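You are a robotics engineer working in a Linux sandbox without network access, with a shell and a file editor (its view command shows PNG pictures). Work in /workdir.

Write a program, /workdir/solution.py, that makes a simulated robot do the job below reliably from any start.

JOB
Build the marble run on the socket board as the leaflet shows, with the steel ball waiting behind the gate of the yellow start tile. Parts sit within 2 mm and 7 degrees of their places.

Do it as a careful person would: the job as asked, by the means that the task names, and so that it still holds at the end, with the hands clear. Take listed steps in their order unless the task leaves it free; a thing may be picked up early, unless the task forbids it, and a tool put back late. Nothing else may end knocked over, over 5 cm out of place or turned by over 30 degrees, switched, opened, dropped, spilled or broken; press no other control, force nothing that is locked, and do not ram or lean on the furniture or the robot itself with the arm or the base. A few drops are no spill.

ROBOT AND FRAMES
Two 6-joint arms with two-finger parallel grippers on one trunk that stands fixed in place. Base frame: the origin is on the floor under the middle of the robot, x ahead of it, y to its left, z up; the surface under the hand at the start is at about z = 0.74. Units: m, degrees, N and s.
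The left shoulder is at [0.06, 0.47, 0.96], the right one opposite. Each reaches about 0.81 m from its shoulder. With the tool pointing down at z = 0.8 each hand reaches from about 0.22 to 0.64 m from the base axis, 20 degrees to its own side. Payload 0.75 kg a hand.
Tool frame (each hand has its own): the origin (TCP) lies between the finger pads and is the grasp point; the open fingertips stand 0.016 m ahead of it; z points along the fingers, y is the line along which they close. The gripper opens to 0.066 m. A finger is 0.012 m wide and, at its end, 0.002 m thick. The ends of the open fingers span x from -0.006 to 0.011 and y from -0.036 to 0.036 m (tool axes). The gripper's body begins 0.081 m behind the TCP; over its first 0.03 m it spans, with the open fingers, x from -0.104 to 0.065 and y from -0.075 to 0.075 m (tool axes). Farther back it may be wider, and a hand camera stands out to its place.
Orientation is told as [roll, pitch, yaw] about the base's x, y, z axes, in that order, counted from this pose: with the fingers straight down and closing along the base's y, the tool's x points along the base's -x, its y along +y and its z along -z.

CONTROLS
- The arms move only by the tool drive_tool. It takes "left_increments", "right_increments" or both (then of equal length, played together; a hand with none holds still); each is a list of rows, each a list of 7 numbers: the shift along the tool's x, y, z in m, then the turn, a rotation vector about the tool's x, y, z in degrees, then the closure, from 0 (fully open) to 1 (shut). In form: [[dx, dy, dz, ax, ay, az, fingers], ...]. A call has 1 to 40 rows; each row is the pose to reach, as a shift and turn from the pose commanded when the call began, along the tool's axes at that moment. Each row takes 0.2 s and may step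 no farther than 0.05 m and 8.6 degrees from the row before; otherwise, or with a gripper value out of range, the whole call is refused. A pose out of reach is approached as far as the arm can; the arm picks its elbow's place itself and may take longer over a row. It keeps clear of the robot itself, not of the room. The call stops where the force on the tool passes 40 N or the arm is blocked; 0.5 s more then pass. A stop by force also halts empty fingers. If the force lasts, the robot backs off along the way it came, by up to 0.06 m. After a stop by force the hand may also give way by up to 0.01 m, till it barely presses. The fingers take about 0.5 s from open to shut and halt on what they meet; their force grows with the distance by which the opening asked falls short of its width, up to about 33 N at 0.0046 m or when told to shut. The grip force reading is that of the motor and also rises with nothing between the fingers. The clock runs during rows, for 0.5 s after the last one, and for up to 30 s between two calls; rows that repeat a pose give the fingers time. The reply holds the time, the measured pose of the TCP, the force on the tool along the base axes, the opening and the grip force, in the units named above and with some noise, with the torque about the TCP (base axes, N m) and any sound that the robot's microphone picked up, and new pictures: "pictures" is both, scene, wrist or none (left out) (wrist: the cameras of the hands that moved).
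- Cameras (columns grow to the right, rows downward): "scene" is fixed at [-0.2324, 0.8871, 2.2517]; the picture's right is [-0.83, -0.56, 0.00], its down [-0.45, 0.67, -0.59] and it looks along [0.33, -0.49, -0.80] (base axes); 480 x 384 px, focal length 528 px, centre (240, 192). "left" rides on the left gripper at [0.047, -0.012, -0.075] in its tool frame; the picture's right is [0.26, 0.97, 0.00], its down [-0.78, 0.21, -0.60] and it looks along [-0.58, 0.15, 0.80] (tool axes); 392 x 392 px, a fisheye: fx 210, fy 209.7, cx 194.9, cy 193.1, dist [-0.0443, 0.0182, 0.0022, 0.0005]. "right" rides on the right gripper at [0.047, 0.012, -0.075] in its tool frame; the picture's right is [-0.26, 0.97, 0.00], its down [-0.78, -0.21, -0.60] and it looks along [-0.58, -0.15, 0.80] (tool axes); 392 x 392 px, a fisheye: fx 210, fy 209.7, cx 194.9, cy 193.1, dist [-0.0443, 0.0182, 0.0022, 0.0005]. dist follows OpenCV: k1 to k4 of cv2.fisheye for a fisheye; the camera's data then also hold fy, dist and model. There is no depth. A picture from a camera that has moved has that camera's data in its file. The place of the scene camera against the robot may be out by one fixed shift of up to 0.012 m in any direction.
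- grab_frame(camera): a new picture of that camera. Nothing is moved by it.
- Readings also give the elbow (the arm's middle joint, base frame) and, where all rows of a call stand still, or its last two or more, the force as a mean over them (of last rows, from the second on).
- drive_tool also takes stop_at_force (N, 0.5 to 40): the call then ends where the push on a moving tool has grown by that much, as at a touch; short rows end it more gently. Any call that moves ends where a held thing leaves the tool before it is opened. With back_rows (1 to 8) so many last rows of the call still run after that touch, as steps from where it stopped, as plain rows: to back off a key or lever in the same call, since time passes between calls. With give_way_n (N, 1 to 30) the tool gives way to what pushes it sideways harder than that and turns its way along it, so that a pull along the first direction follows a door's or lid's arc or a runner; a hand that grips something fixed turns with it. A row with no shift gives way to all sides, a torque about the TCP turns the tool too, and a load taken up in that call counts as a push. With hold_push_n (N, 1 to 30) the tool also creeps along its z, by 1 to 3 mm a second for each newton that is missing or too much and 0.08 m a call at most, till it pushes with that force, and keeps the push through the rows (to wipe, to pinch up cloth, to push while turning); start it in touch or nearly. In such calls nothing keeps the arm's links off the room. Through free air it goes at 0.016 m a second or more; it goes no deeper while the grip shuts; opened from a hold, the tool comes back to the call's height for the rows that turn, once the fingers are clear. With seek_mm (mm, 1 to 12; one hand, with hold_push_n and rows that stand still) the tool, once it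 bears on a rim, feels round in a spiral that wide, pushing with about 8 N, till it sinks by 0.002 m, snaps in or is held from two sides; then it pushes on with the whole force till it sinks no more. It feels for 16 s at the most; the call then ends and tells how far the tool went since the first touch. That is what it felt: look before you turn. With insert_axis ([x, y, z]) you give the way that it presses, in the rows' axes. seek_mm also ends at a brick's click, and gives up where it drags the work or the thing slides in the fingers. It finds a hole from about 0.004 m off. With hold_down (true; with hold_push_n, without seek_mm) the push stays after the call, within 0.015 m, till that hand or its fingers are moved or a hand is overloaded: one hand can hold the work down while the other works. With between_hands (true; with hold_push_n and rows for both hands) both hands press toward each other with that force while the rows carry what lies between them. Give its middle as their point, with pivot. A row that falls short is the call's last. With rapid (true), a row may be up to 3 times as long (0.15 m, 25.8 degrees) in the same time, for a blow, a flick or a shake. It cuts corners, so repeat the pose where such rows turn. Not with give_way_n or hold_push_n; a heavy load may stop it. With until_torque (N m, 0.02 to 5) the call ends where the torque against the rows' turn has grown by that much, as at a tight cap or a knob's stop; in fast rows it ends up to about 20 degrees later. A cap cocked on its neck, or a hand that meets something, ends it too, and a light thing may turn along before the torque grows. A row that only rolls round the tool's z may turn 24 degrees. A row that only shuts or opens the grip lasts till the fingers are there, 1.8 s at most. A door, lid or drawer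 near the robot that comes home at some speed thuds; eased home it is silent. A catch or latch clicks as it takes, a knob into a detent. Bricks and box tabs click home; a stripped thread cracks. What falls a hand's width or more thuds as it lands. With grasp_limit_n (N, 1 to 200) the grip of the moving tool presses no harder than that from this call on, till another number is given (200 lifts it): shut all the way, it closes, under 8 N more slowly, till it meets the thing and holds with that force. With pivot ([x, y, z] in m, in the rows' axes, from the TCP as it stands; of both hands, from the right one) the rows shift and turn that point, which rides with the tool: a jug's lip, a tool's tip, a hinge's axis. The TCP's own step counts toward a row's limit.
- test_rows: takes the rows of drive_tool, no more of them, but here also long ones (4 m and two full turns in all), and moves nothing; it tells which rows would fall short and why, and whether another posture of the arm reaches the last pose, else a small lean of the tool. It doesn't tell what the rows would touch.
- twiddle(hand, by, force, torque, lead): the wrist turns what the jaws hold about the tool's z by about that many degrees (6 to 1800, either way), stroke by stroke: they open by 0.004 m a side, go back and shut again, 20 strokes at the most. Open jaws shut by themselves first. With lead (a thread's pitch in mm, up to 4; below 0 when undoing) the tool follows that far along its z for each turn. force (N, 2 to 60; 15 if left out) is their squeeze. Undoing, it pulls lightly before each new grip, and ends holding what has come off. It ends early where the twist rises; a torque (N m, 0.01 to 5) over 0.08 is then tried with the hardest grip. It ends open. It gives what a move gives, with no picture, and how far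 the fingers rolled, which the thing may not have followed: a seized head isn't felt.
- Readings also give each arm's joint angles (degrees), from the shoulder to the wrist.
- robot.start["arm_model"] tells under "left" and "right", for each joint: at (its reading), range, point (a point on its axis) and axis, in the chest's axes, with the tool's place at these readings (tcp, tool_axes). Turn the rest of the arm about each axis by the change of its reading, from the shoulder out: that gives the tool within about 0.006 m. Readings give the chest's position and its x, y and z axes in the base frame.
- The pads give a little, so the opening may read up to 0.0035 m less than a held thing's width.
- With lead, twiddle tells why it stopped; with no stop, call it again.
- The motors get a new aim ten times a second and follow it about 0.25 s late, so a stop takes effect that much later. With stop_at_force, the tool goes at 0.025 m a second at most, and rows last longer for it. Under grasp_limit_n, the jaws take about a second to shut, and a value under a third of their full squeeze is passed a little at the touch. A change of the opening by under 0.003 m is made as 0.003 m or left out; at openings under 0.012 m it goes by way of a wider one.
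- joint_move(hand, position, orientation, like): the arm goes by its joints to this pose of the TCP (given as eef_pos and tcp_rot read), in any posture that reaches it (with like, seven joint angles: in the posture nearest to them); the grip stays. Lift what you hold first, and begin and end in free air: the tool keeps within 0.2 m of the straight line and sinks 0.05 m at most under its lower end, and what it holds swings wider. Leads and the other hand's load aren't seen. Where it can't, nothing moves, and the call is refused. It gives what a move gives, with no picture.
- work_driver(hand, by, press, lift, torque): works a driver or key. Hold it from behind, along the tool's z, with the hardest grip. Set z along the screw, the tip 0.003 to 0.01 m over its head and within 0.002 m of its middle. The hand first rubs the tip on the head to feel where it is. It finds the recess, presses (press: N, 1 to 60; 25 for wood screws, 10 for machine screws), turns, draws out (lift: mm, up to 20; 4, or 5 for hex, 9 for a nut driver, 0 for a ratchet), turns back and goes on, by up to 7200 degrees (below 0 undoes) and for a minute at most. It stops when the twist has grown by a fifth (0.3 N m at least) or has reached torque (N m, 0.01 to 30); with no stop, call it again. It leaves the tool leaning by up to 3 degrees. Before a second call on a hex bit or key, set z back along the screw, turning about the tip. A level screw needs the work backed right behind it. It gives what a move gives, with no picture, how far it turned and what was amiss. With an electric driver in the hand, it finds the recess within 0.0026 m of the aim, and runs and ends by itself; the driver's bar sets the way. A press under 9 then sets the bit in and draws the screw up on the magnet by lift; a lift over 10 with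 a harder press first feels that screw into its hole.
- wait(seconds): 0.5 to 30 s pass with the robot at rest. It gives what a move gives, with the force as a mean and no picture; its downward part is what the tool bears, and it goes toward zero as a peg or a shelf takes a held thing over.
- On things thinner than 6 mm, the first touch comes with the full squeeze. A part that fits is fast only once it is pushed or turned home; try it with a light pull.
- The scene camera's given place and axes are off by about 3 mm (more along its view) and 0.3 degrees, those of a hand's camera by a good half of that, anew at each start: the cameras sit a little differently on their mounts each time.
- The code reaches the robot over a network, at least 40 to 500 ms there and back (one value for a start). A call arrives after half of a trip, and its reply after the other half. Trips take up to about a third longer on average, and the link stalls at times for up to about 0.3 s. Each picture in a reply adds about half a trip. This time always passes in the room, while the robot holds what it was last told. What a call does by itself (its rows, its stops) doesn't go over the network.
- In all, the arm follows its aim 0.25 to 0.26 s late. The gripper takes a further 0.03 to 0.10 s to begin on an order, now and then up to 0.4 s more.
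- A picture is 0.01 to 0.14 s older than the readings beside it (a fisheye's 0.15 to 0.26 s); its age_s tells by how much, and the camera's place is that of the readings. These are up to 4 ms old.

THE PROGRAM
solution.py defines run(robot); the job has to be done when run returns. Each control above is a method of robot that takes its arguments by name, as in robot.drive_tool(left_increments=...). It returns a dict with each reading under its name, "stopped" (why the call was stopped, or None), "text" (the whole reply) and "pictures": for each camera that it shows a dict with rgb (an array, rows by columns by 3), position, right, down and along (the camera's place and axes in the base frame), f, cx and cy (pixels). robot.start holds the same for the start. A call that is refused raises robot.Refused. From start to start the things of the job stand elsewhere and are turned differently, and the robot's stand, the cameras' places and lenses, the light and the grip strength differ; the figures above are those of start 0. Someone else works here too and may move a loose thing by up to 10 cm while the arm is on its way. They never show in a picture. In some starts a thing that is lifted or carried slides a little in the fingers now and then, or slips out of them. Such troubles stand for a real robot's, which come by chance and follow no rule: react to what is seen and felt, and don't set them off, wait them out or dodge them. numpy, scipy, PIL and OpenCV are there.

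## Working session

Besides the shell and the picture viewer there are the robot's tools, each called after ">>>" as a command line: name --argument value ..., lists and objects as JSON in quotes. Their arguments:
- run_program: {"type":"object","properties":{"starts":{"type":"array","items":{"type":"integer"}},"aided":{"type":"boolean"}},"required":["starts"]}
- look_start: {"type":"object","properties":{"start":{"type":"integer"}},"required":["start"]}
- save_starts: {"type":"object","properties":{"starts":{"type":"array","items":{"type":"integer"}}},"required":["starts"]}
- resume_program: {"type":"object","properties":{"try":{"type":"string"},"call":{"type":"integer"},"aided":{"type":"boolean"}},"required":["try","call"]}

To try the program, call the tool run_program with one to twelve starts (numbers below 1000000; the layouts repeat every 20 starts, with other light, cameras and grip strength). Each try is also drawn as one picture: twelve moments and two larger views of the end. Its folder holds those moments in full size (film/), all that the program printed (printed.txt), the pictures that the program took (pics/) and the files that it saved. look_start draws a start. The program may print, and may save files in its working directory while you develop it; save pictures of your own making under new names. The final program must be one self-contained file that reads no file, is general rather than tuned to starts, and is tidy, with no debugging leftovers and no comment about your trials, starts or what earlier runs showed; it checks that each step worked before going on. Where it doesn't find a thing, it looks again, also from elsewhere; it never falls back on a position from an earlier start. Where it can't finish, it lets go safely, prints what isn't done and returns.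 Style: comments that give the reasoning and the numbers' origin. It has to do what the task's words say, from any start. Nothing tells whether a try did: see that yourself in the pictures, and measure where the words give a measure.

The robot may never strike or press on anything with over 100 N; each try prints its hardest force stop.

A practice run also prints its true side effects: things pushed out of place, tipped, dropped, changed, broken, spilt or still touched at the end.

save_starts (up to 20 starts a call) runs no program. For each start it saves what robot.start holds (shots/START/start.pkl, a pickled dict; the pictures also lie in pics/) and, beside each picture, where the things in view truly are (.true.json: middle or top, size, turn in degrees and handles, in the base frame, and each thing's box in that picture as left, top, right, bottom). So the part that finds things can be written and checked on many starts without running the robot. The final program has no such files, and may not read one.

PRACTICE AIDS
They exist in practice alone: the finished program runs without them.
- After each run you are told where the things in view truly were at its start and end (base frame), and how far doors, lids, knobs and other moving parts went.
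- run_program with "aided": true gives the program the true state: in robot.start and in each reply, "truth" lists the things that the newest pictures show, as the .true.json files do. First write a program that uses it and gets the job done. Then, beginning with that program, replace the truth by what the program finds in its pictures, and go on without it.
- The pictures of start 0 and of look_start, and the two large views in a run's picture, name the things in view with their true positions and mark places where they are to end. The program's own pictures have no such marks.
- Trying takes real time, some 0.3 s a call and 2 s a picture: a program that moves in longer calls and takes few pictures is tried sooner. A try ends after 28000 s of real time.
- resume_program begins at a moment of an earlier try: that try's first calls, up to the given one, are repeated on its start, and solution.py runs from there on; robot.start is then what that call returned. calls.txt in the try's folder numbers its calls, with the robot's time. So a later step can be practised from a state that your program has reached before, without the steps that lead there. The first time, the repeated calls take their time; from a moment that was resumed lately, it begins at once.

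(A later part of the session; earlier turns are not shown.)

```bash
cd /workdir && cat src/70_job.py
```

```text
# --------------------------------------------------------------------------
# The job
# --------------------------------------------------------------------------

SAFE_Z = TABLE_Z + 0.15   # a TCP at this height keeps the hand and its load over the finished run
PARKING = {"left": (0.31, 0.59, 0.96), "right": (0.34, -0.41, 0.96)}   # clear of the other arm and of the view of the run
MOST_CARRIES = 70         # the 16 parts take up to about 26, counting those to places in between
MOST_REPEATS = 4          # of the same trouble at the same step


class Builder:
    def __init__(self, robot):
        self.calibration = Calibration()
        self.arms = [Arm(robot, side, self.calibration) for side in ("right", "left")]
        self.busy = list(self.arms)   # the arms that are not parked
        self.site = self.planner = None
        self.load = None              # the part in the fingers

    # Getting about

    def rise(self, arm):
        """Go straight up out of the work."""
        if arm.tool[2, 3] < SAFE_Z - 0.01:
            arm.move(shift(z=SAFE_Z - arm.tool[2, 3]) @ arm.tool)

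    def park(self, arm):
        self.rise(arm)
        spot = PARKING[arm.side]
        arm.swing(arm.linkage.solve(tool_pose(spot, bearing(arm.side, spot))))
        self.busy.remove(arm)

    def engage(self, arm):
        """Only one arm is over the table at a time."""
        for other in list(self.busy):
            if other is not arm:
                self.park(other)
        self.busy = [arm]

    def travel(self, arm, goal):
        """Go to a pose near the work, as low as is safe, since a part that slips from a low hand stays upright."""
        self.engage(arm)
        points, load = hand_points(max(arm.gap, (1 - arm.closure) * FULL_GAP)), self.load
        if load:
            points = np.r_[points, carry(load.held, load.kind.hull)]
        # A ball that slips rolls on with the hand's speed.
        start, speed = arm.tool, 0.25 if not load else 0.06 if load.kind is BALL else 0.15
        for height in np.arange(min(start[2, 3], goal[2, 3]), SAFE_Z + 0.05, 0.01):
            up, over = (shift(z=max(0, height - pose[2, 3])) @ pose for pose in (start, goal))
            path = arm.sweep(up, over, speed)
            tools = np.array([arm.linkage.tool(q) for q in path])
            # On the way the joints trail their commands by up to a centimetre.
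            if self.site.is_clear(carry(tools, points), 15 * MM, 11 * MM, load, TRAY_Z, leaflet=False).all():
                break
        rising = arm.straight(start, up, 0.1) if up[2, 3] > start[2, 3] else []
        sinking = arm.straight(over, goal, 0.1) if over[2, 3] > goal[2, 3] else []
        arm.follow(rising + rising[-1:] + path + path[-1:] + sinking)

    @staticmethod
    def reachable_view(arm, spot, twist, tilt, roll=0.0):
        """A tool pose at the spot, twisted from the arm's bearing; drawn back or righted as the arm needs, or None."""
        heading = bearing(arm.side, spot)
        changes = sorted(itertools.product(range(25), range(9)), key=lambda change: change[0] + 2 * change[1])
        for back, righted in changes:
            position = spot - 0.01 * back * np.array([np.cos(heading), np.sin(heading), 0])
            pose = tool_pose(position, heading + twist, tilt - 5 * DEG * righted, roll)
            if arm.can_reach(pose, 2 * DEG):
                return pose
        return None

    # Finding things

    def find_board(self, arm, built=()):
        """Find the board from high up, trying several poses."""
        self.engage(arm)
        self.rise(arm)
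        s = SIDE[arm.side]
        for x, y, z, tilt in ((0.42, 0.08, 0.96, 22), (0.36, 0.1, 1.0, 10), (0.46, 0.2, 0.98, 25), (0.38, -0.02, 1.0, 30)):
            arm.swing(arm.linkage.solve(tool_pose((x, s * y, z), -s * 15 * DEG, tilt * DEG)))
            fit = search_board(arm.look(), built)
            if fit:
                return fit
        raise Trouble("the socket board was not found")

    def calibrate(self, arm):
        """Look at the board from postures like those of the work, the first of them well above it."""
        fit = self.find_board(arm)
        mount = find_mount(arm.side, [arm.picture, arm.robot.start["pictures"][arm.side]], arm.gap)
        fit = fit._replace(pose=arm.tool @ mount @ inv(arm.tool @ arm.mount) @ fit.pose)
        arm.mount = mount
        s, missed = SIDE[arm.side], 0
        self.note_board(arm, fit)
        middle = self.calibration.board[:3, 3]
        for forward, out, up, twist, tilt, roll in (
                (0.0, 0.08, 0.12, 20, 15, 0), (-0.01, 0.12, 0.06, -50, 0, 0), (-0.02, 0.1, 0.05, 90, 0, 0),
                (0.0, 0.03, 0.05, 0, 33, 0), (0.03, 0.09, 0.04, 30, 15, -15), (-0.14, 0.22, 0.07, 0, 15, 0)):
            pose = self.reachable_view(arm, middle + (forward, s * out, up), s * twist * DEG, tilt * DEG, s * roll * DEG)
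            if pose is None:
                continue
            arm.follow(arm.sweep(arm.tool, pose))
            fit = fit_edges(arm.look(), self.calibration.board, SOCKET_EDGES, slack(10, 10, 3, 3), (10, 7, 5, 3, 2, 1.5))
            if fit.holds(0.8, 60):
                self.note_board(arm, fit)
            elif (missed := missed + 1) > 1:
                raise Trouble("the board is not where it was")

    def note_board(self, arm, fit):
        self.calibration.add(arm.side, arm.q, fit)
        # Six errors of one standard deviation each come to 2.5.
        if self.calibration.worst_miss() > 15:
            raise Trouble("the board has moved between two pictures")

    def survey_views(self, step):
        """Yield pictures from high up: three of the tray of a step's part, then of all the table, the likeliest places first.

        The fingers leave a band of about 0.12 by 0.25 m free in each.  The trays stand 0.33 m to each side of the board.
        """
        site = self.site
        tray = [site.board[:2, 3] + (x, 0.33 if step.kind is RISER else -0.33) for x in (-0.13, 0.05, -0.05)]
        likely = [part.pose[:2, 3] for part in site.lost if part.kind is step.kind]
        likely += [(site.board @ step.seat())[:2, 3]] * (step.tries > 0)
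        table = itertools.product(np.arange(0.29, 0.6, 0.1), np.arange(-0.5, 0.51, 0.2))
        for x, y in tray + likely[-3:] + sorted(table, key=lambda spot: norm(np.array(likely or tray) - spot, axis=1).min()):
            arm, spot = self.arms[int(y > 0)], np.array([x, y, BOARD_Z + 0.15])
            view = self.reachable_view(arm, spot, -bearing(arm.side, spot), 10 * DEG)
            if view is not None and site.hand_is_clear(view[None], FULL_GAP)[0]:
                self.engage(arm)
                self.rise(arm)
                arm.closure = 0.0
                arm.follow(arm.sweep(arm.tool, view))
                yield arm.look()

    def find(self, step):
        """The loose parts for a step.  All that lies on their tray is noted, so that the fingers keep off it."""
        site, kind = self.site, step.kind
        if site.missing(kind) > 0:
            neighbours = [other for other in KINDS if (other is RISER) == (kind is RISER)]
            for number, shot in enumerate(self.survey_views(step)):
                site.scan(shot, neighbours)
                if all(site.missing(other) <= 0 for other in (neighbours if number < 2 else [kind])):
                    break
        parts = [part for part in site.loose if part.kind is kind]
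        if not parts:
            # What doesn't show from high up may yet show from close by.
            parts = [part for part in site.lost if part.kind is kind][-1:]
            site.lost = [part for part in site.lost if part not in parts]
            site.loose += parts
        if not parts:
            raise Trouble(f"no {kind.name} was found")
        # One that lies on the board or close by would be in the way.
        return [part for part in parts if apart(part.pose, site.board) < 0.19] or parts

    def sight(self, shot, part):
        """A loose part's pose, close to where it was last seen; a slight lean is more likely the picture's than its own."""
        lean, yaw = (2, 10) if isinstance(part.kind, Disc) else (0.5, 3)
        fit = locate(shot.behind(self.site.solids(part)), part.kind, part.pose, slack(3, 1.5, lean, yaw), slack(5, 5, 10, 2 * yaw))
        if not fit.holds(part.kind.likely):
            raise Trouble(f"the {part.kind.name} is no longer where it was seen")
        return fit.pose if lean_of(fit.pose) > 4 * DEG else level(*fit.pose[:3, 3], yaw_of(fit.pose))

    def range_ball(self, arm, shot, ball):
        """The ball is too small to tell its height by its size; a second line of sight tells it to about 1 mm."""
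        hover = arm.tool
        views = [hover @ shift(-15 * MM, side * 26 * MM) for side in (-1, 1)]
        views = [view for view in views if arm.can_reach(view) and self.site.hand_is_clear(view[None], arm.gap, ball)[0]]
        if views:
            arm.move(views[0])
            second = arm.look()
            seen = self.sight(second, ball)
            height = min(np.arange(TABLE_Z + 4 * MM, TABLE_Z + 35 * MM, 0.25 * MM),
                         key=lambda z: apart(shot.along_sight(ball.pose, z), second.along_sight(seen, z)))
            # If that about agrees with where it was thought to lie, the two are equally good.
            agrees = abs(height - ball.pose[2, 3]) < 4 * MM
            ball.pose = shot.along_sight(ball.pose, (height + ball.pose[2, 3]) / 2 if agrees else height)
            arm.move(hover)

    def sight_load(self, arm, shot, fresh=False):
        """See how the part sits in the fingers now."""
        part = self.load
        if not part.kind.fills(arm.gap):
            raise Trouble(f"the {part.kind.name} has slipped out")
        # The ball mirrors the black fingers, and can't slide far without falling.
        if part.kind is not BALL:
            fit = locate_held(shot, part.kind, arm.tool, part.held, fresh)
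            if not fit.holds(part.kind.likely - 0.1):
                raise Trouble(f"the {part.kind.name} is not seen in the fingers")
            part.held = inv(arm.tool) @ fit.pose
        part.pose = arm.tool @ part.held

    # Carrying one part

    def approach(self, parts, step):
        """Hover over a part as last seen from there, and return the plan for it."""
        looked = None
        for _ in range(5):
            leg = self.planner.best_leg(parts, self.site.board @ step.seat())
            part, arm, kind = leg.part, leg.arm, leg.part.kind
            hover = shift(z=HOVER) @ part.pose @ leg.grip
            if looked is arm and apart(hover, arm.tool) < 12 * MM and angle_between(hover, arm.tool) < 12 * DEG:
                return leg
            arm.closure = 1 - kind.opening / FULL_GAP
            self.travel(arm, hover)
            shot = arm.look()
            part.pose = self.sight(shot, part)
            if kind is BALL:
                self.range_ball(arm, shot, part)
            parts, looked = [part], arm
        raise Trouble(f"the {kind.name} does not stay put")

    @staticmethod
    def straddle(arm, kind, grip):
        """Bring the open fingers down beside a part."""
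        # Just over the part the fingers are centred, so that neither comes down on it.
        entry = drawn_back(grip, 11 * MM)
        arm.move(entry, speed=0.06)
        if np.abs(to_step(inv(entry @ PINCH) @ arm.tool @ PINCH)[:2]).max() > 1.3 * MM:
            arm.line_up(PINCH, entry @ PINCH, slack(0.8, 1, 3, 3), -1 * MM, tries=5)
        arm.move(grip, speed=0.04)
        # A finger that meets the part well before the other shoves it, and rolls a rail over.
        if abs((inv(grip @ PINCH) @ arm.tool @ PINCH)[1, 3]) > 1.0 * MM:
            arm.line_up(PINCH, grip @ PINCH, slack(0.55, 1, 3, 3) * (4, 1, 1, 1, 1, 1), 0, tries=4)
        for _ in range(2):
            high = (arm.tool @ PINCH - grip @ PINCH)[2, 3]
            if abs(high) > 1.0 * MM:
                arm.lower(high)
        if (arm.tool @ PINCH - grip @ PINCH)[2, 3] > 4 * MM:
            raise Trouble(f"the fingers do not get down beside the {kind.name}")

    def pick(self, leg):
        """Take the part and lift it."""
        part, arm, kind = leg.part, leg.arm, leg.part.kind
        self.straddle(arm, kind, part.pose @ leg.grip)
        part.held, part.taken_at = inv(arm.tool) @ part.pose, arm.tool
        arm.set_gap(0)
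        if not kind.fills(arm.gap):
            raise Trouble(f"the fingers missed the {kind.name}")
        self.load = part
        arm.move(shift(z=HOVER) @ arm.tool, speed=0.06)
        self.sight_load(arm, arm.look(), fresh=True)

    def put_down(self, leg):
        """Leave the part at a place in between; there a millimetre more or less doesn't matter."""
        part, arm = leg.part, leg.arm
        self.travel(arm, shift(z=HOVER) @ leg.goal @ inv(part.held))
        self.sight_load(arm, arm.look())
        arm.move(shift(z=2.5 * MM) @ leg.goal @ inv(part.held), speed=0.04)
        arm.lower((arm.tool @ part.held - leg.goal)[2, 3] - 0.5 * MM)
        part.pose = level(*(arm.tool @ part.held)[:2, 3], leg.goal[2, 3], yaw_of(arm.tool @ part.held))
        self.let_go(arm)

    def insert(self, leg, step):
        """Line the part up over its seat and let it drop in.

        Pushed down in the fingers, a part goes in only if it is right to half a millimetre, and
        may shove the loose board; let go just over its seat, it finds its way from 2 mm off.
        """
        part, arm, kind, site = leg.part, leg.arm, leg.part.kind, self.site
        way = inv(site.board @ step.seat()) @ leg.goal
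        above = kind.guided + kind.width / 2 * np.sin(lean_of(way)) - kind.drop + 3.5 * MM
        step.tries += 1
        self.travel(arm, shift(z=HOVER) @ leg.goal @ inv(part.held))
        for attempt in range(9):
            shot = arm.look()
            self.sight_load(arm, shot)
            goal = shift(z=kind.drop) @ site.track_seat(shot.behind(kind.solids(part.pose)), step) @ way
            miss = to_step(inv(goal) @ part.pose)
            high = (part.pose - goal)[2, 3]
            if high < kind.within[2] and norm(np.delete(miss / kind.within, 2)) < 2 + 0.3 * attempt:
                self.let_go(arm)
                return
            if high > 10 * MM or norm(miss[:2]) > 4 * MM or norm(miss[3:]) > 6 * DEG:
                if high < above:
                    arm.lower(high - above)
                arm.move(shift(z=above) @ goal @ inv(part.held), speed=0.05)
            arm.line_up(part.held, goal, kind.within, above)
            arm.lower((arm.tool @ part.held - goal)[2, 3])
        raise Trouble(f"the {kind.name} does not line up with its seat")

    def let_go(self, arm):
        arm.set_gap(self.load.kind.opening)
        self.load = None
        arm.move(drawn_back(arm.tool, HOVER), speed=0.05)

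    def check(self, arm, step):
        """Look at a step's seat, and count the step as built if its part sits there; returns the part's fit, if it is seen."""
        site, kind = self.site, step.kind
        shot = arm.look()
        step.pose = None
        seat = site.track_seat(shot.behind(kind.solids(site.board @ step.seat())), step)
        fit = locate(shot.behind(site.solids()), kind, seat, kind.play, slack(4, 4, 10, 60 if isinstance(kind, Disc) else 4))
        seat = kind.turned_like(seat, fit.pose)
        miss = to_step(inv(seat) @ fit.pose)
        # At an empty seat about 40 % of the edges match by chance, and more where the fit is free to roam.
        if fit.holds(0.6) and kind.sits(miss):
            step.pose = inv(site.board) @ seat @ level(miss[0], miss[1], 0, miss[5])
        elif not fit.holds(kind.likely + 0.05) or miss[2] < -6 * MM and isinstance(kind, Disc):   # the riser under it
            return None
        return fit

    def carry(self, step):
        """Take a part to a step's seat, or on its way there."""
        leg = self.approach(self.find(step), step)
        self.pick(leg)
        if not leg.final:
            self.put_down(leg)
            return
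        self.insert(leg, step)
        self.site.loose.remove(leg.part)
        self.check(leg.arm, step)
        if step.pose is None:
            self.examine(step, [leg.arm.tool])

    # Putting things right

    def examine(self, step, views=()):
        """Check a step from close by, and from up to three sides before giving it up."""
        views, askew = list(views), []
        while len(views) < 3:
            arm, view = self.planner.view(step.kind, self.site.board @ step.seat(), views)
            views.append(view)
            arm.closure = 0.0
            self.travel(arm, view)
            fit = self.check(arm, step)
            if step.pose is not None:
                return
            askew += [fit] if fit else []
        if askew:
            print(f"{step.name}: it lies askew")
            self.site.loose.append(Part(step.kind, max(askew, key=lambda fit: 2 * fit.matched - fit.shown).pose))

    def straighten(self, step):
        """Look at a tile, and turn it back if a rail has twisted it; each socket of its tower has 4 degrees of play."""
        site, kind = self.site, step.kind
        arm, grip = self.planner.grip_in_place(step)
        arm.closure = 1 - kind.opening / FULL_GAP
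        for attempt in range(4):
            self.travel(arm, shift(z=HOVER) @ site.board @ step.pose @ grip)
            shot = arm.look()
            site.track_board(shot, step.pose[:3, 3])
            seen = site.track_tile(shot, step, slack(1, 0.3, 0.3, 5))
            twist = yaw_of(inv(step.nominal) @ step.pose)
            if not seen or abs(twist) < (4.5 + 0.5 * attempt) * DEG:
                return
            if attempt < 3:
                tile = site.board @ step.pose
                self.straddle(arm, kind, tile @ grip)
                arm.set_gap(0)
                arm.move(tile @ turn("z", -twist) @ inv(tile) @ arm.tool, speed=0.02)
                arm.set_gap(kind.opening)
                arm.move(shift(z=HOVER) @ arm.tool, speed=0.05)
                step.pose = step.pose @ turn("z", -twist)
        print(f"{step.name}: it stays twisted by {twist / DEG:.0f} degrees")

    def inspect(self):
        """Check each part that has none on it, from the top down, and the seat that a part was last brought to."""
        for step in reversed(self.site.steps):
            if step.tries and all(under.pose is not None for under in step.rests_on) and not self.site.is_covered(step):
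                self.examine(step)

    def free_hands(self):
        """Put what is still held back where it was taken, open the fingers and get clear."""
        for arm in self.busy:
            if self.load and self.load.kind.fills(arm.gap):
                try:
                    arm.move(shift(z=HOVER / 2) @ arm.tool, speed=0.05)
                    self.travel(arm, shift(z=HOVER) @ self.load.taken_at)
                    arm.move(shift(z=2 * MM) @ self.load.taken_at, speed=0.03)
                except Trouble as trouble:
                    print(f"Putting the {self.load.kind.name} back: {trouble}")
            if self.load:
                self.load.pose, self.load = self.load.taken_at @ self.load.held, None
            arm.set_gap(min(FULL_GAP, arm.gap + 10 * MM))
            self.rise(arm)

    def recover(self):
        """Whatever went wrong, anything may have moved: find the board, check the run, and forget the loose parts."""
        site = self.site
        self.free_hands()
        site.lost, site.loose = site.lost + site.loose, []
        board = self.find_board(self.busy[0], [(step.kind, step.pose) for step in site.built()]).pose
        site.board = level(*board[:2, 3], self.calibration.board[2, 3], yaw_of(board))
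        site.track_board(self.busy[0].shot())
        self.inspect()

    # The whole job

    def prepare(self):
        self.calibration.reset()
        for arm in self.arms:
            self.calibrate(arm)
        self.site = Site(self.calibration.board)
        self.planner = Planner(self.site, self.arms)

    def build(self):
        troubles, troubled = Counter(), False
        for _ in range(MOST_CARRIES):
            try:
                if self.site is None:
                    self.prepare()
                elif troubled:
                    self.recover()
                troubled = False
                if self.site.next_step():
                    self.carry(self.site.next_step())
                if not self.site.next_step():
                    for step in self.site.steps:
                        if isinstance(step.kind, Tile):
                            self.straighten(step)
                    self.inspect()
                if not self.site.next_step():
                    return
            except Trouble as trouble:
                print(f"Trouble: {trouble}")
                troubled = True
                step = self.site and self.site.next_step()
                troubles[str(trouble), step] += 1
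                if troubles[str(trouble), step] == MOST_REPEATS:
                    if step is None:
                        return
                    step.given_up = True

    def finish(self):
        """Leave the hands empty and clear of the table, and tell what is missing."""
        try:
            self.free_hands()
            for arm in list(self.busy):
                self.park(arm)
        except Trouble as trouble:
            print(f"The hands may not be clear: {trouble}")
        if self.site is None:
            print("Not done: nothing is built")
        elif unbuilt := [step.name for step in self.site.steps if step.pose is None]:
            print("Not done: " + "; ".join(unbuilt))


def run(robot):
    builder = Builder(robot)
    try:
        builder.build()
    finally:
        builder.finish()
```

```bash
cd /workdir && cat src/45_parts.py
```

```text
# --------------------------------------------------------------------------
# The parts.  Sizes are in mm here, fitted to hand pictures from several sides.
# --------------------------------------------------------------------------

STOREY = 10 * MM    # the body of a riser or tile
PEG = 3 * MM        # the hexagonal peg under it, and the depth of a socket

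Solid = namedtuple("Solid", "middle radius low high")   # an upright cylinder


def mm_line(start, end, count, across=(0, 1, 0), grows=ANY):
    return line(np.array(start) * MM, np.array(end) * MM, across, grows, count)


def mm_arc(radius, z, count, first=0.0, last=360.0, middle=(0, 0), grows=ANY):
    return arc(radius * MM, z * MM, grows, count, first, last, np.array(middle) * MM)


def grip_pose(heading, tilt, depth, offset=0.0):
    """The tool with the lower corner of its 10.4 mm wide fingertips this far under the origin (degrees and mm).

    With an offset, the tool is shifted along its x.
    """
    lean = np.sin(tilt * DEG)
    beyond = (depth - 5.2 * abs(lean) - offset * lean) / np.cos(tilt * DEG)
    return tool_pose((0, 0, 0), heading * DEG, tilt * DEG) @ shift(offset * MM, 0, beyond * MM) @ inv(PINCH)


class Kind:
    """What a sort of part looks like, and how it can be held."""

    name = ""
    period = 2 * np.pi   # after this turn it looks and fits the same
    stands = 0.0         # its origin's height over a flat top that it lies on
    sinks = PEG          # how much lower it can lie on the board, in a socket
    laid_out = 0.0       # its origin's height over the table as it is laid out
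    face = 0.0           # the height, over its origin, of what is seen from above
    width = 0.0          # between the fingers
    opening = FULL_GAP   # of the fingers as they come and go
    cylinders = ()       # x, y, radius, bottom and top of the cylinders that it is made of
    cell = 2 * MM        # of the plan in which it is sought
    stencil_yaws = (0.0,)
    freedom = np.ones(6)   # which of the six numbers of its pose a picture tells
    blur = 0.0           # evens out glints before its edges are fitted
    contrast = 0.3       # the least difference of its tint between it and its surroundings
    distinct = -1, -1    # the same for each of its pairs of zones by itself, off the board and on it
    sure = 0.8           # the least share of its edges that match where it is found anew
    likely = 0.68        # the same, where it is expected
    drop = 2.5 * MM      # how far over its seat it is let go
    guided = PEG         # below this height over its seat it can touch the seat's sides
    within = slack(0.5, 1.5, 1.5, 1)   # how well it is lined up before that
    play = slack(1.5, 1.5, 2, 5)       # how far from its seat it may be seen when it sits there

    def __init__(self):
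        poses, awkwardness = zip(*self.list_grips())
        self.grips, self.awkwardness = np.array(poses), np.array(awkwardness)
        self.size = max(np.hypot(x, y) + radius for x, y, radius, _, _ in self.cylinders)
        # Points around its underside, to keep it off things while it is carried.
        self.hull = np.concatenate([mm_arc(radius, -self.stands / MM, int(radius / 2) + 1, middle=(x, y)).points
                                    for x, y, radius, _, _ in self.cylinders])

    def list_grips(self):
        """Yield each pose of the tool in the part's axes, with a cost for how awkward it is."""
        raise NotImplementedError

    def tint(self, rgb):
        """How much each cell of a plan has of the part's look, from 0 to 1; steel is grey, and unlike the ground around it."""
        ground = cv2.medianBlur(np.uint8(np.clip(rgb, 0, 255)), 45)
        blueness = rgb[..., 2] / (rgb[..., 0] + 5)
        return ramp(norm(rgb - ground, axis=-1), 20, 110) * ramp(blueness, 0.65, 0.8) * ramp(blueness, 1.7, 1.4)

    def zones(self, x, y):
        """Pairs of zones around its origin (x and y in mm): the first has that look, the second has not."""
        raise NotImplementedError

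    def outline(self, eye):
        """The edges that fix its place, for a camera at this point of its own axes."""
        raise NotImplementedError

    def edges(self, eye):
        """All of its edges."""
        return self.outline(eye)

    def looks(self):
        """Itself, and what else it may look like."""
        return [self]

    def solids(self, pose):
        for x, y, radius, low, high in np.array(self.cylinders) * MM:
            middle = carry(pose, (x, y, 0))
            yield Solid(middle[:2], radius, middle[2] + low, middle[2] + high)

    def seatings(self):
        """Each way to let it go over a seat, in the seat's axes, with a cost."""
        return [(turn("z", yaw), 0.0) for yaw in np.arange(0, 2 * np.pi - 1e-6, self.period)]

    def fills(self, gap):
        """Whether fingers shut to this gap hold it; the pads give up to 3.5 mm."""
        return -4.5 * MM < gap - self.width < 2 * MM

    def sits(self, miss):
        """Whether it is in its place when seen this step off it: a peg that has missed lies 3 mm high, or leans by 5 degrees."""
        return norm(miss[:2]) < 2.5 * MM and abs(miss[2]) < 1.8 * MM and norm(miss[3:5]) < 2.5 * DEG and abs(miss[5]) < 12 * DEG

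    def turned_like(self, seat, pose):
        """Of the ways to sit on a seat, the one nearest to a pose."""
        yaw = yaw_of(inv(seat) @ pose)
        return seat @ turn("z", yaw - wrap(yaw, self.period))


class Disc(Kind):
    """A riser or tile; its origin is the middle of the face that it stands on, above its peg."""

    radius = 29.5
    stands = PEG
    laid_out = 7 * MM
    face = STOREY
    contrast = 0.2
    ports = ()       # directions of its pockets, in degrees
    rim = None       # the top edge of its wall
    inner = None     # the edges that fix its turn

    def __init__(self):
        self.width = 2 * self.radius * MM
        self.cylinders = ((0, 0, self.radius - 0.3, 0, 9.5),) + self.cylinders
        super().__init__()

    def list_grips(self):
        for heading, tilt in itertools.product(range(0, 360, 5), range(0, 46, 5)):
            # A finger is 10 degrees wide to each side at the rim, and a pocket 13.
            if all(abs(wrap(heading + 90 - port, 180)) >= 30 for port in self.ports):
                # The fingertips' middle is 4 to 5.5 mm up its wall, so that their lower corner stays clear.
                pose = shift(z=(4 + 2 * np.sin(tilt * DEG)) * MM) @ tool_pose((0, 0, 0), heading * DEG, tilt * DEG)
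                # Beyond 30 degrees the camera sees its top at a very flat angle.
                yield pose @ inv(PINCH), (tilt / 25) ** 2 + (tilt / 30) ** 6

    def zones(self, x, y):
        distance = np.hypot(x, y) - self.radius
        return [(distance < -3, (distance > 4) & (distance < 10))]

    def edges(self, eye):
        return self.outline(eye) + self.inner


class Riser(Disc):
    name = "teal riser"
    radius = 22.5
    period = 60 * DEG
    rim = mm_arc(22.35, 10, 36, grows=-RED)
    inner = hexagon(14.95 * MM, STOREY, GREEN, 5)
    within = slack(0.5, 1.5, 1.5, 1.3)

    def tint(self, rgb):
        return ramp(1 - rgb[..., 0] / (rgb[..., 1:].min(-1) + 5), 0.15, 0.35)

    def outline(self, eye):
        """Both edges of the white ring, which reaches 1.3 mm down the wall."""
        faces = ((eye - self.rim.points) * self.rim.across).sum(1) > 0
        outer = Edges(self.rim.points - np.outer(faces, (0, 0, 1.3 * MM)), *self.rim.fields()[1:])
        return outer + mm_arc(20.7, 10, 36, grows=RED)


def pocket_edges(port):
    """The top of the 13.6 mm wide pocket that takes a rail's end."""
    return joined(mm_line((23, y, 10), (28.3, y, 10), 3) for y in (-6.8, 6.8)).at(turn("z", port * DEG))


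class Tile(Disc):
    def outline(self, eye):
        """The wall's top, and its foot where it faces the camera; neither where the two can't be told apart."""
        sight = eye - self.rim.points
        wall = self.rim.points[:, 2] * (sight * self.rim.across).sum(1) / norm(sight, axis=1)
        foot = Edges(self.rim.points * (1, 1, 0), *self.rim.fields()[1:])
        return self.rim[(wall < 0.4 * MM) | (wall > 2.2 * MM)] + foot[wall > 2.2 * MM]


class Bend(Tile):
    name = "white bend tile"
    ports = (180, 60)
    rim = mm_arc(29.5, 10, 32, 196, 404) + mm_arc(29.5, 10, 14, 76, 164)
    inner = joined([pocket_edges(180), pocket_edges(60)]
                   + [mm_arc(36.95 + side, 10, 12, 272, 328, (-21.33, 36.95)) for side in (-6.66, 6.66)])

    def tint(self, rgb):
        return ramp(rgb.min(-1), 100, 170)


class Catch(Tile):
    name = "orange catch tile"
    ports = (180,)
    rim = mm_arc(29.5, 10, 44, -164, 164)
    inner = joined([mm_arc(19.4, 10, 28, -155, 155)] + [mm_line((-19, y, 10), (-28.3, y, 10), 7) for y in (-6.8, 6.8)])

    def tint(self, rgb):
        red, green, blue = np.moveaxis(rgb + 5, -1, 0)
        return ramp(green / red, 0.72, 0.6) * ramp(blue / red, 0.55, 0.42)


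class Start(Tile):
    """Its half away from the pocket is 6 mm higher and carries the gate's button."""

    name = "yellow start tile"
    ports = (0,)
    cylinders = ((-15, 0, 14, 0, 15.5), (-9, 17, 10, 0, 15.5), (-10, -16.7, 5.5, 0, 23.3))
    rim = mm_arc(29.5, 16, 24, 92, 268) + mm_arc(29.5, 10, 9, 16, 76) + mm_arc(29.5, 10, 9, -76, -16)
    inner = joined([pocket_edges(0), mm_arc(6.6, 16, 6, 90, 270, (-15.5, 0)), mm_arc(5.8, 23.8, 12, middle=(-10, -16.7))]
                   + [mm_line((1.75, 8 * s, 16), (1.75, 28.5 * s, 16), 6, (1, 0, 0))
                      + mm_line((-14, 6.6 * s, 16), (1, 6.6 * s, 16), 5)
                      + mm_line((8, 6 * s, 10), (21, 6.8 * s, 10), 4) for s in (-1, 1)])

    def tint(self, rgb):
        red, green, blue = np.moveaxis(rgb + 5, -1, 0)
        return ramp(green / red, 0.6, 0.72) * ramp(blue / green, 0.55, 0.4)


class Rail(Kind):
    """Two steel rods, joined near each end by a cream plate with cheeks; its origin lies between the rods."""

    period = np.pi
    stands = 3.2 * MM
    sinks = 0.0
    laid_out = 14 * MM   # on two supports
    width = 12.6 * MM
    opening = 27 * MM
    cell = 1 * MM
    stencil_yaws = np.arange(0, 180, 4) * DEG
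    blur = 0.3 * MM
    distinct = 0.2, -1
    sure = 0.75
    likely = 0.6
    drop = 4 * MM
    guided = 7 * MM
    cheek_ends = (-1, 1)   # the ends whose cheeks are brighter than the ground

    def __init__(self, name, half, holds, middle_plate=()):
        self.name, self.half, self.holds = name, half, holds
        self.plate_ends = (half - 8.3, half - 17) + middle_plate
        self.within = np.array([0.8 * MM, 0.5 * MM, 2.5 * MM, 6 * DEG, 1.5 / half, 0.5 / half])
        self.play = np.array([1.5 * MM, 1 * MM, 1.5 * MM, 2 * DEG, 1.5 / half, 1 * DEG])
        self.cylinders = tuple((x, 0, 7, -3, 2) for x in np.linspace(7 - half, half - 7, int(half / 4)))
        super().__init__()

    def list_grips(self):
        """The fingers shut level and well under the rods; rolled or shallow, they may flip it over."""
        for x, heading, tilt, depth in itertools.product(self.holds, (0, 180), range(-40, 41, 2), (6.5, 5.5, 4.5, 3.2)):
            # Tilted toward its camera, the hand looks straight down; the other way, it soon sees the far end edge on.
            cost = (tilt / (50 if tilt < 0 else 16)) ** 2 + (x / 30) ** 2 + (6.5 - depth) / 2
            yield shift(x * MM) @ grip_pose(heading, tilt, depth), cost
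            # The last resort, for one that lies beyond the reach of level fingers.
            for roll in (-32, -24, -14, 14, 24, 32) * (depth == 6.5):
                yield shift(x * MM) @ turn("x", roll * DEG) @ grip_pose(heading, tilt, 9), cost + 60 + abs(roll)

    def seatings(self):
        """Let go with one rod low and over its place, it rolls flat in the pockets; that lets the hand reach farther."""
        return [(flip @ shift(y=-np.sign(roll) * 5 * MM * (1 - np.cos(roll))) @ turn("x", roll), (roll / (16 * DEG)) ** 2)
                for flip, _ in super().seatings() for roll in np.arange(-39, 40, 3) * DEG]

    def sits(self, miss):
        """It has about 1.2 mm of play along the pockets; an end that has missed its pocket lies 4 mm too high or more."""
        beside, above = np.abs(miss[1:3]) + np.abs(miss[[5, 4]]) * self.half * MM
        return abs(miss[0]) < 2 * MM and beside < 1.6 * MM and above < 2.3 * MM

    def zones(self, x, y):
        """Each half by itself, so that the rods have to end where they should."""
        pairs = []
        for s in (-1, 1):
            inward, rods = self.half - s * x, np.abs(np.abs(y) - 5) < 1.1
            plate = np.any([np.abs(s * x - end + 4.35) < 6.5 for end in self.plate_ends[::2]], 0)
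            between = (np.abs(y) < 1.6) & ~plate
            pairs += [(rods & (inward > 2) & (s * x > 0), between & (inward > 0) & (s * x > 0)),
                      (rods & (inward > 2) & (s * x > 0), (np.abs(np.abs(y) - 11.5) < 1.5) & (inward > 0) & (s * x > 0)),
                      (rods & (inward > 1) & (inward < 7), rods & (inward < -2.5) & (inward > -9))]
        return pairs

    def outline(self, eye):
        """The plates' ends, the cheeks' bright tops and the rods' tips; few points on the rods' sides, which mirror the room."""
        pieces = [mm_line((s * x, -2.3, -1.8), (s * x, 2.3, -1.8), 4, (1, 0, 0)) for s in (-1, 1) for x in self.plate_ends]
        for s, side in itertools.product((-1, 1), repeat=2):
            pieces.append(mm_line((side * self.half, 5 * s - 0.4, 0), (side * self.half, 5 * s + 0.4, 0), 2, (1, 0, 0)))
            y = 7.45 * s + 0.8 * side
            pieces += [mm_line((end * (self.half - 9.2), y, 2.7), (end * (self.half - 18.6), y, 2.7), 4, (0, side, 0), -BRIGHT)
                       for end in self.cheek_ends]
            # A rod's outline lies to each side of its axis, across the line of sight; cheeks hide some of the outer one.
            across = unit(np.array([0, eye[2], 5 * s * MM - eye[1]]))
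            point, length = np.array([0, 5 * s, 0]) + 1.45 * side * across, np.array([self.half - 1, 0, 0])
            rod = mm_line(point - length, point + length, int(self.half / 6), across)
            from_end = self.half - np.abs(rod.points[:, 0]) / MM
            pieces.append(rod[(side != s) | (from_end < 7) | (from_end > 21)])
        return joined(pieces)

    def looks(self):
        """Over the white board the cheeks may be darker than the ground."""
        shaded = copy.copy(self)
        shaded.cheek_ends = ()
        return [self, shaded]


class Ball(Kind):
    name = "steel ball"
    period = 10 * DEG
    stands = 6.35 * MM
    laid_out = 17 * MM   # on a post
    width = 12.7 * MM
    opening = 20 * MM
    cylinders = ((0, 0, 6.35, -6, 6),)
    cell = 1 * MM
    freedom = np.array([1, 1, 0.1, 0.01, 0.01, 0.01])
    contrast = 0.4
    distinct = 0.5, 0.3
    sure = 0.85
    likely = 0.55
    drop = guided = 5 * MM
    within = slack(0.8, 2, 5, 5)
    dip = 0.0            # how far under the level the edge of the ground lies that it mirrors

    def list_grips(self):
        for heading, tilt, depth in itertools.product(range(0, 360, 10), range(0, 46, 5), (2.8, 3.6)):
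            # Tilted fingers take it nearer to their lower corner, which leaves more of them beyond its middle.
            # From 4.5 mm under its middle they would meet its post, which is wider.
            pose = grip_pose(heading, tilt, depth, -2.6 * np.sin(tilt * DEG))
            yield pose, (tilt / 30) ** 2 + (3.6 - depth)

    def zones(self, x, y):
        """Its surroundings on each side by themselves, since a rail's plate has rods on two sides only."""
        distance, side = np.hypot(x, y), np.arctan2(y, x) // (60 * DEG) % 6
        return [(distance < 4.6, (distance > 7) & (distance < 11) & (side == k)) for k in range(6)]

    def outline(self, eye):
        """The horizon as the ball mirrors it: the room above is bluer than anything that the ball lies on."""
        normals = unit(unit(eye) + mm_arc(1, 0, 24).across * np.cos(self.dip) - (0, 0, np.sin(self.dip)))
        along = unit(np.roll(normals, -1, 0) - np.roll(normals, 1, 0))
        return Edges(self.stands * normals, along, np.cross(along, unit(eye)), -BLUE)

    def looks(self):
        """In a socket it mirrors the white board down to the socket's rim, 10 mm out and 6 mm down."""
        sunk = copy.copy(self)
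        sunk.dip = 31 * DEG
        return [self, sunk]

    def seatings(self):
        """Let go a little up the groove, it rolls down to the gate."""
        return [(shift(-3.5 * MM) @ way, cost) for way, cost in super().seatings()]

    def sits(self, miss):
        return norm(miss[:3]) < 4.5 * MM

    def turned_like(self, seat, pose):
        return frame(pose[:3, :3], seat[:3, 3])


RISER, BEND, CATCH, START, BALL = Riser(), Bend(), Catch(), Start(), Ball()
SHORT_RAIL = Rail("short track rail", 36.7, holds=(0,))
LONG_RAIL = Rail("long track rail", 66.7, holds=(-22, -14, 0, 14, 22), middle_plate=(3.8,))
KINDS = RISER, START, CATCH, BEND, LONG_RAIL, SHORT_RAIL, BALL   # large ones first, as they have bits like small ones


def eye_of(shot, pose):
    return carry(inv(pose), shot.eye[:3, 3])


def fits_near(shot, kind, guess, loose, axes):
    """Yield fits of a part: a disc's from the guess itself, then anything's from a search around it."""
    own = inv(axes) @ guess

    def settle(pose):
        expected = axes
        if isinstance(kind, Disc):
            outline = kind.outline(eye_of(shot, pose @ own)).at(own)
            pose = fit_edges(shot, pose, outline, np.r_[loose[:5], 0.1 * DEG], (3, 2)).pose
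            swing = round(min(3 * loose[5], kind.period / 2) / DEG)
            yaws = np.arange(-swing, swing + 1) * DEG
            turns = own @ np.array([turn("z", yaw) for yaw in yaws]) @ inv(own)
            pose = pose @ turns[np.argmax(match_scores(shot, pose @ turns, kind.inner.at(own)) - 0.01 * (yaws / loose[5]) ** 2)]
            expected = axes @ own @ turn("z", yaw_of(inv(guess) @ pose @ own)) @ inv(own)
        fit = fit_edges(shot, pose, kind.edges(eye_of(shot, pose @ own)).at(own), loose, (2.5, 2, 1.5), expected)
        return fit._replace(pose=fit.pose @ own)

    if isinstance(kind, Disc):
        yield settle(axes)
    yield settle(search(shot, axes, kind.edges(eye_of(shot, guess)).at(own), loose))


def locate(shot, kind, guess, *slacks, axes=None, wary=0.0):
    """Fit a part near a guess, with each slack in turn till the fit is good; they are in its own axes, or in those given.

    One picture tells little about the distance along the line of sight, so a later fit has to match
    5 % more of the edges than an earlier one, and a further share (wary) if it has another slack.
    """
    if kind.blur:
        shot = shot.blurred(kind.blur * shot.focal[0] / norm(eye_of(shot, guess)))
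    best, bar = None, -np.inf
    for (number, loose), look in itertools.product(enumerate(slacks), kind.looks()):
        for fit in fits_near(shot, look, guess, loose * kind.freedom, guess if axes is None else axes):
            score = fit.matched - (1 / 3 + number * wary) * fit.shown
            if score > bar:
                best, bar = fit, score + 0.05 * fit.shown
            if best.holds(0.88):
                return best
    return best


def locate_held(shot, kind, tool, held, fresh):
    """Fit a part in the fingers: it lies midway between them, but may have slid or swung in their plane."""
    pinch, guess = tool @ PINCH, tool @ held
    across = pinch[:3, 1]
    forward = unit(np.cross(across, guess[:3, 2]))
    slacks = [np.array([3 * MM, 0.25 * MM, 3 * MM, 2 * DEG, 4 * DEG, 6 * DEG])]
    if isinstance(kind, Rail):
        # The flat fingers leave a rail hardly any turn about the upright, but it may roll as they shut (fresh).
        along, slacks[0][5] = forward * np.sign(forward @ guess[:3, 0]), 0.35 * DEG
        guess[:3, :3] = np.array([along, np.cross(guess[:3, 2], along), guess[:3, 2]]).T
        slacks[0][3] = (9 if fresh else 2) * DEG
        # Its distance and slope were seen better while it lay level, so those are kept if they will do.
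        slacks.insert(0, np.array([0.25 * MM, 0.25 * MM, 0.25 * MM, 1 * DEG, 0.25 * DEG, 0.35 * DEG]))
    guess[:3, 3] -= across * (across @ (guess - pinch)[:3, 3])
    axes = frame(np.array([forward, across, np.cross(forward, across)]).T, pinch[:3, 3])
    return locate(shot, kind, guess, *slacks, axes=axes, wary=0.0 if fresh else 0.06)


def spot(shot, kind, height):
    """Poses at this height at which the picture shows the kind's look in the kind's shape, the best first."""
    ahead = shot.eye[:3, 3] + (shot.eye[2, 3] - height) * shot.eye[:3, 2] / 4
    colours, shown, points = shot.plan(shift(ahead[0], ahead[1], height + kind.face), 0.24, kind.cell)
    tint = np.float32(np.where(shown, kind.tint(colours), 0))
    x, y = plan_grid(kind.size + 15, kind.cell / MM)
    answers = []
    for yaw in kind.stencil_yaws:
        pairs = kind.zones(x * np.cos(yaw) + y * np.sin(yaw), y * np.cos(yaw) - x * np.sin(yaw))
        stencil = np.mean([inside / inside.sum() - outside / outside.sum() for inside, outside in pairs], 0)
        answers.append(cv2.filter2D(tint, -1, np.float32(stencil), borderType=cv2.BORDER_CONSTANT))
    answer, best_yaw = np.max(answers, 0), np.argmax(answers, 0)
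    while answer.max() > kind.contrast:
        row, column = np.unravel_index(np.argmax(answer), answer.shape)
        yield level(*points[row, column, :2], height, kind.stencil_yaws[best_yaw[row, column]])
        cv2.circle(answer, (int(column), int(row)), int(kind.width / kind.cell), 0.0, -1)


def stands_out(shot, kind, pose):
    """The least contrast among a kind's pairs of zones at a pose; what is hidden counts against it."""
    reach = kind.size + 30
    colours, shown, _ = shot.plan(pose @ shift(z=kind.face), reach * MM, kind.cell)
    tint = kind.tint(colours)
    return min(np.where(shown, tint, 0)[inside].mean() - np.where(shown, tint, 1)[outside].mean()
               for inside, outside in kind.zones(*plan_grid(reach, kind.cell / MM)))
```

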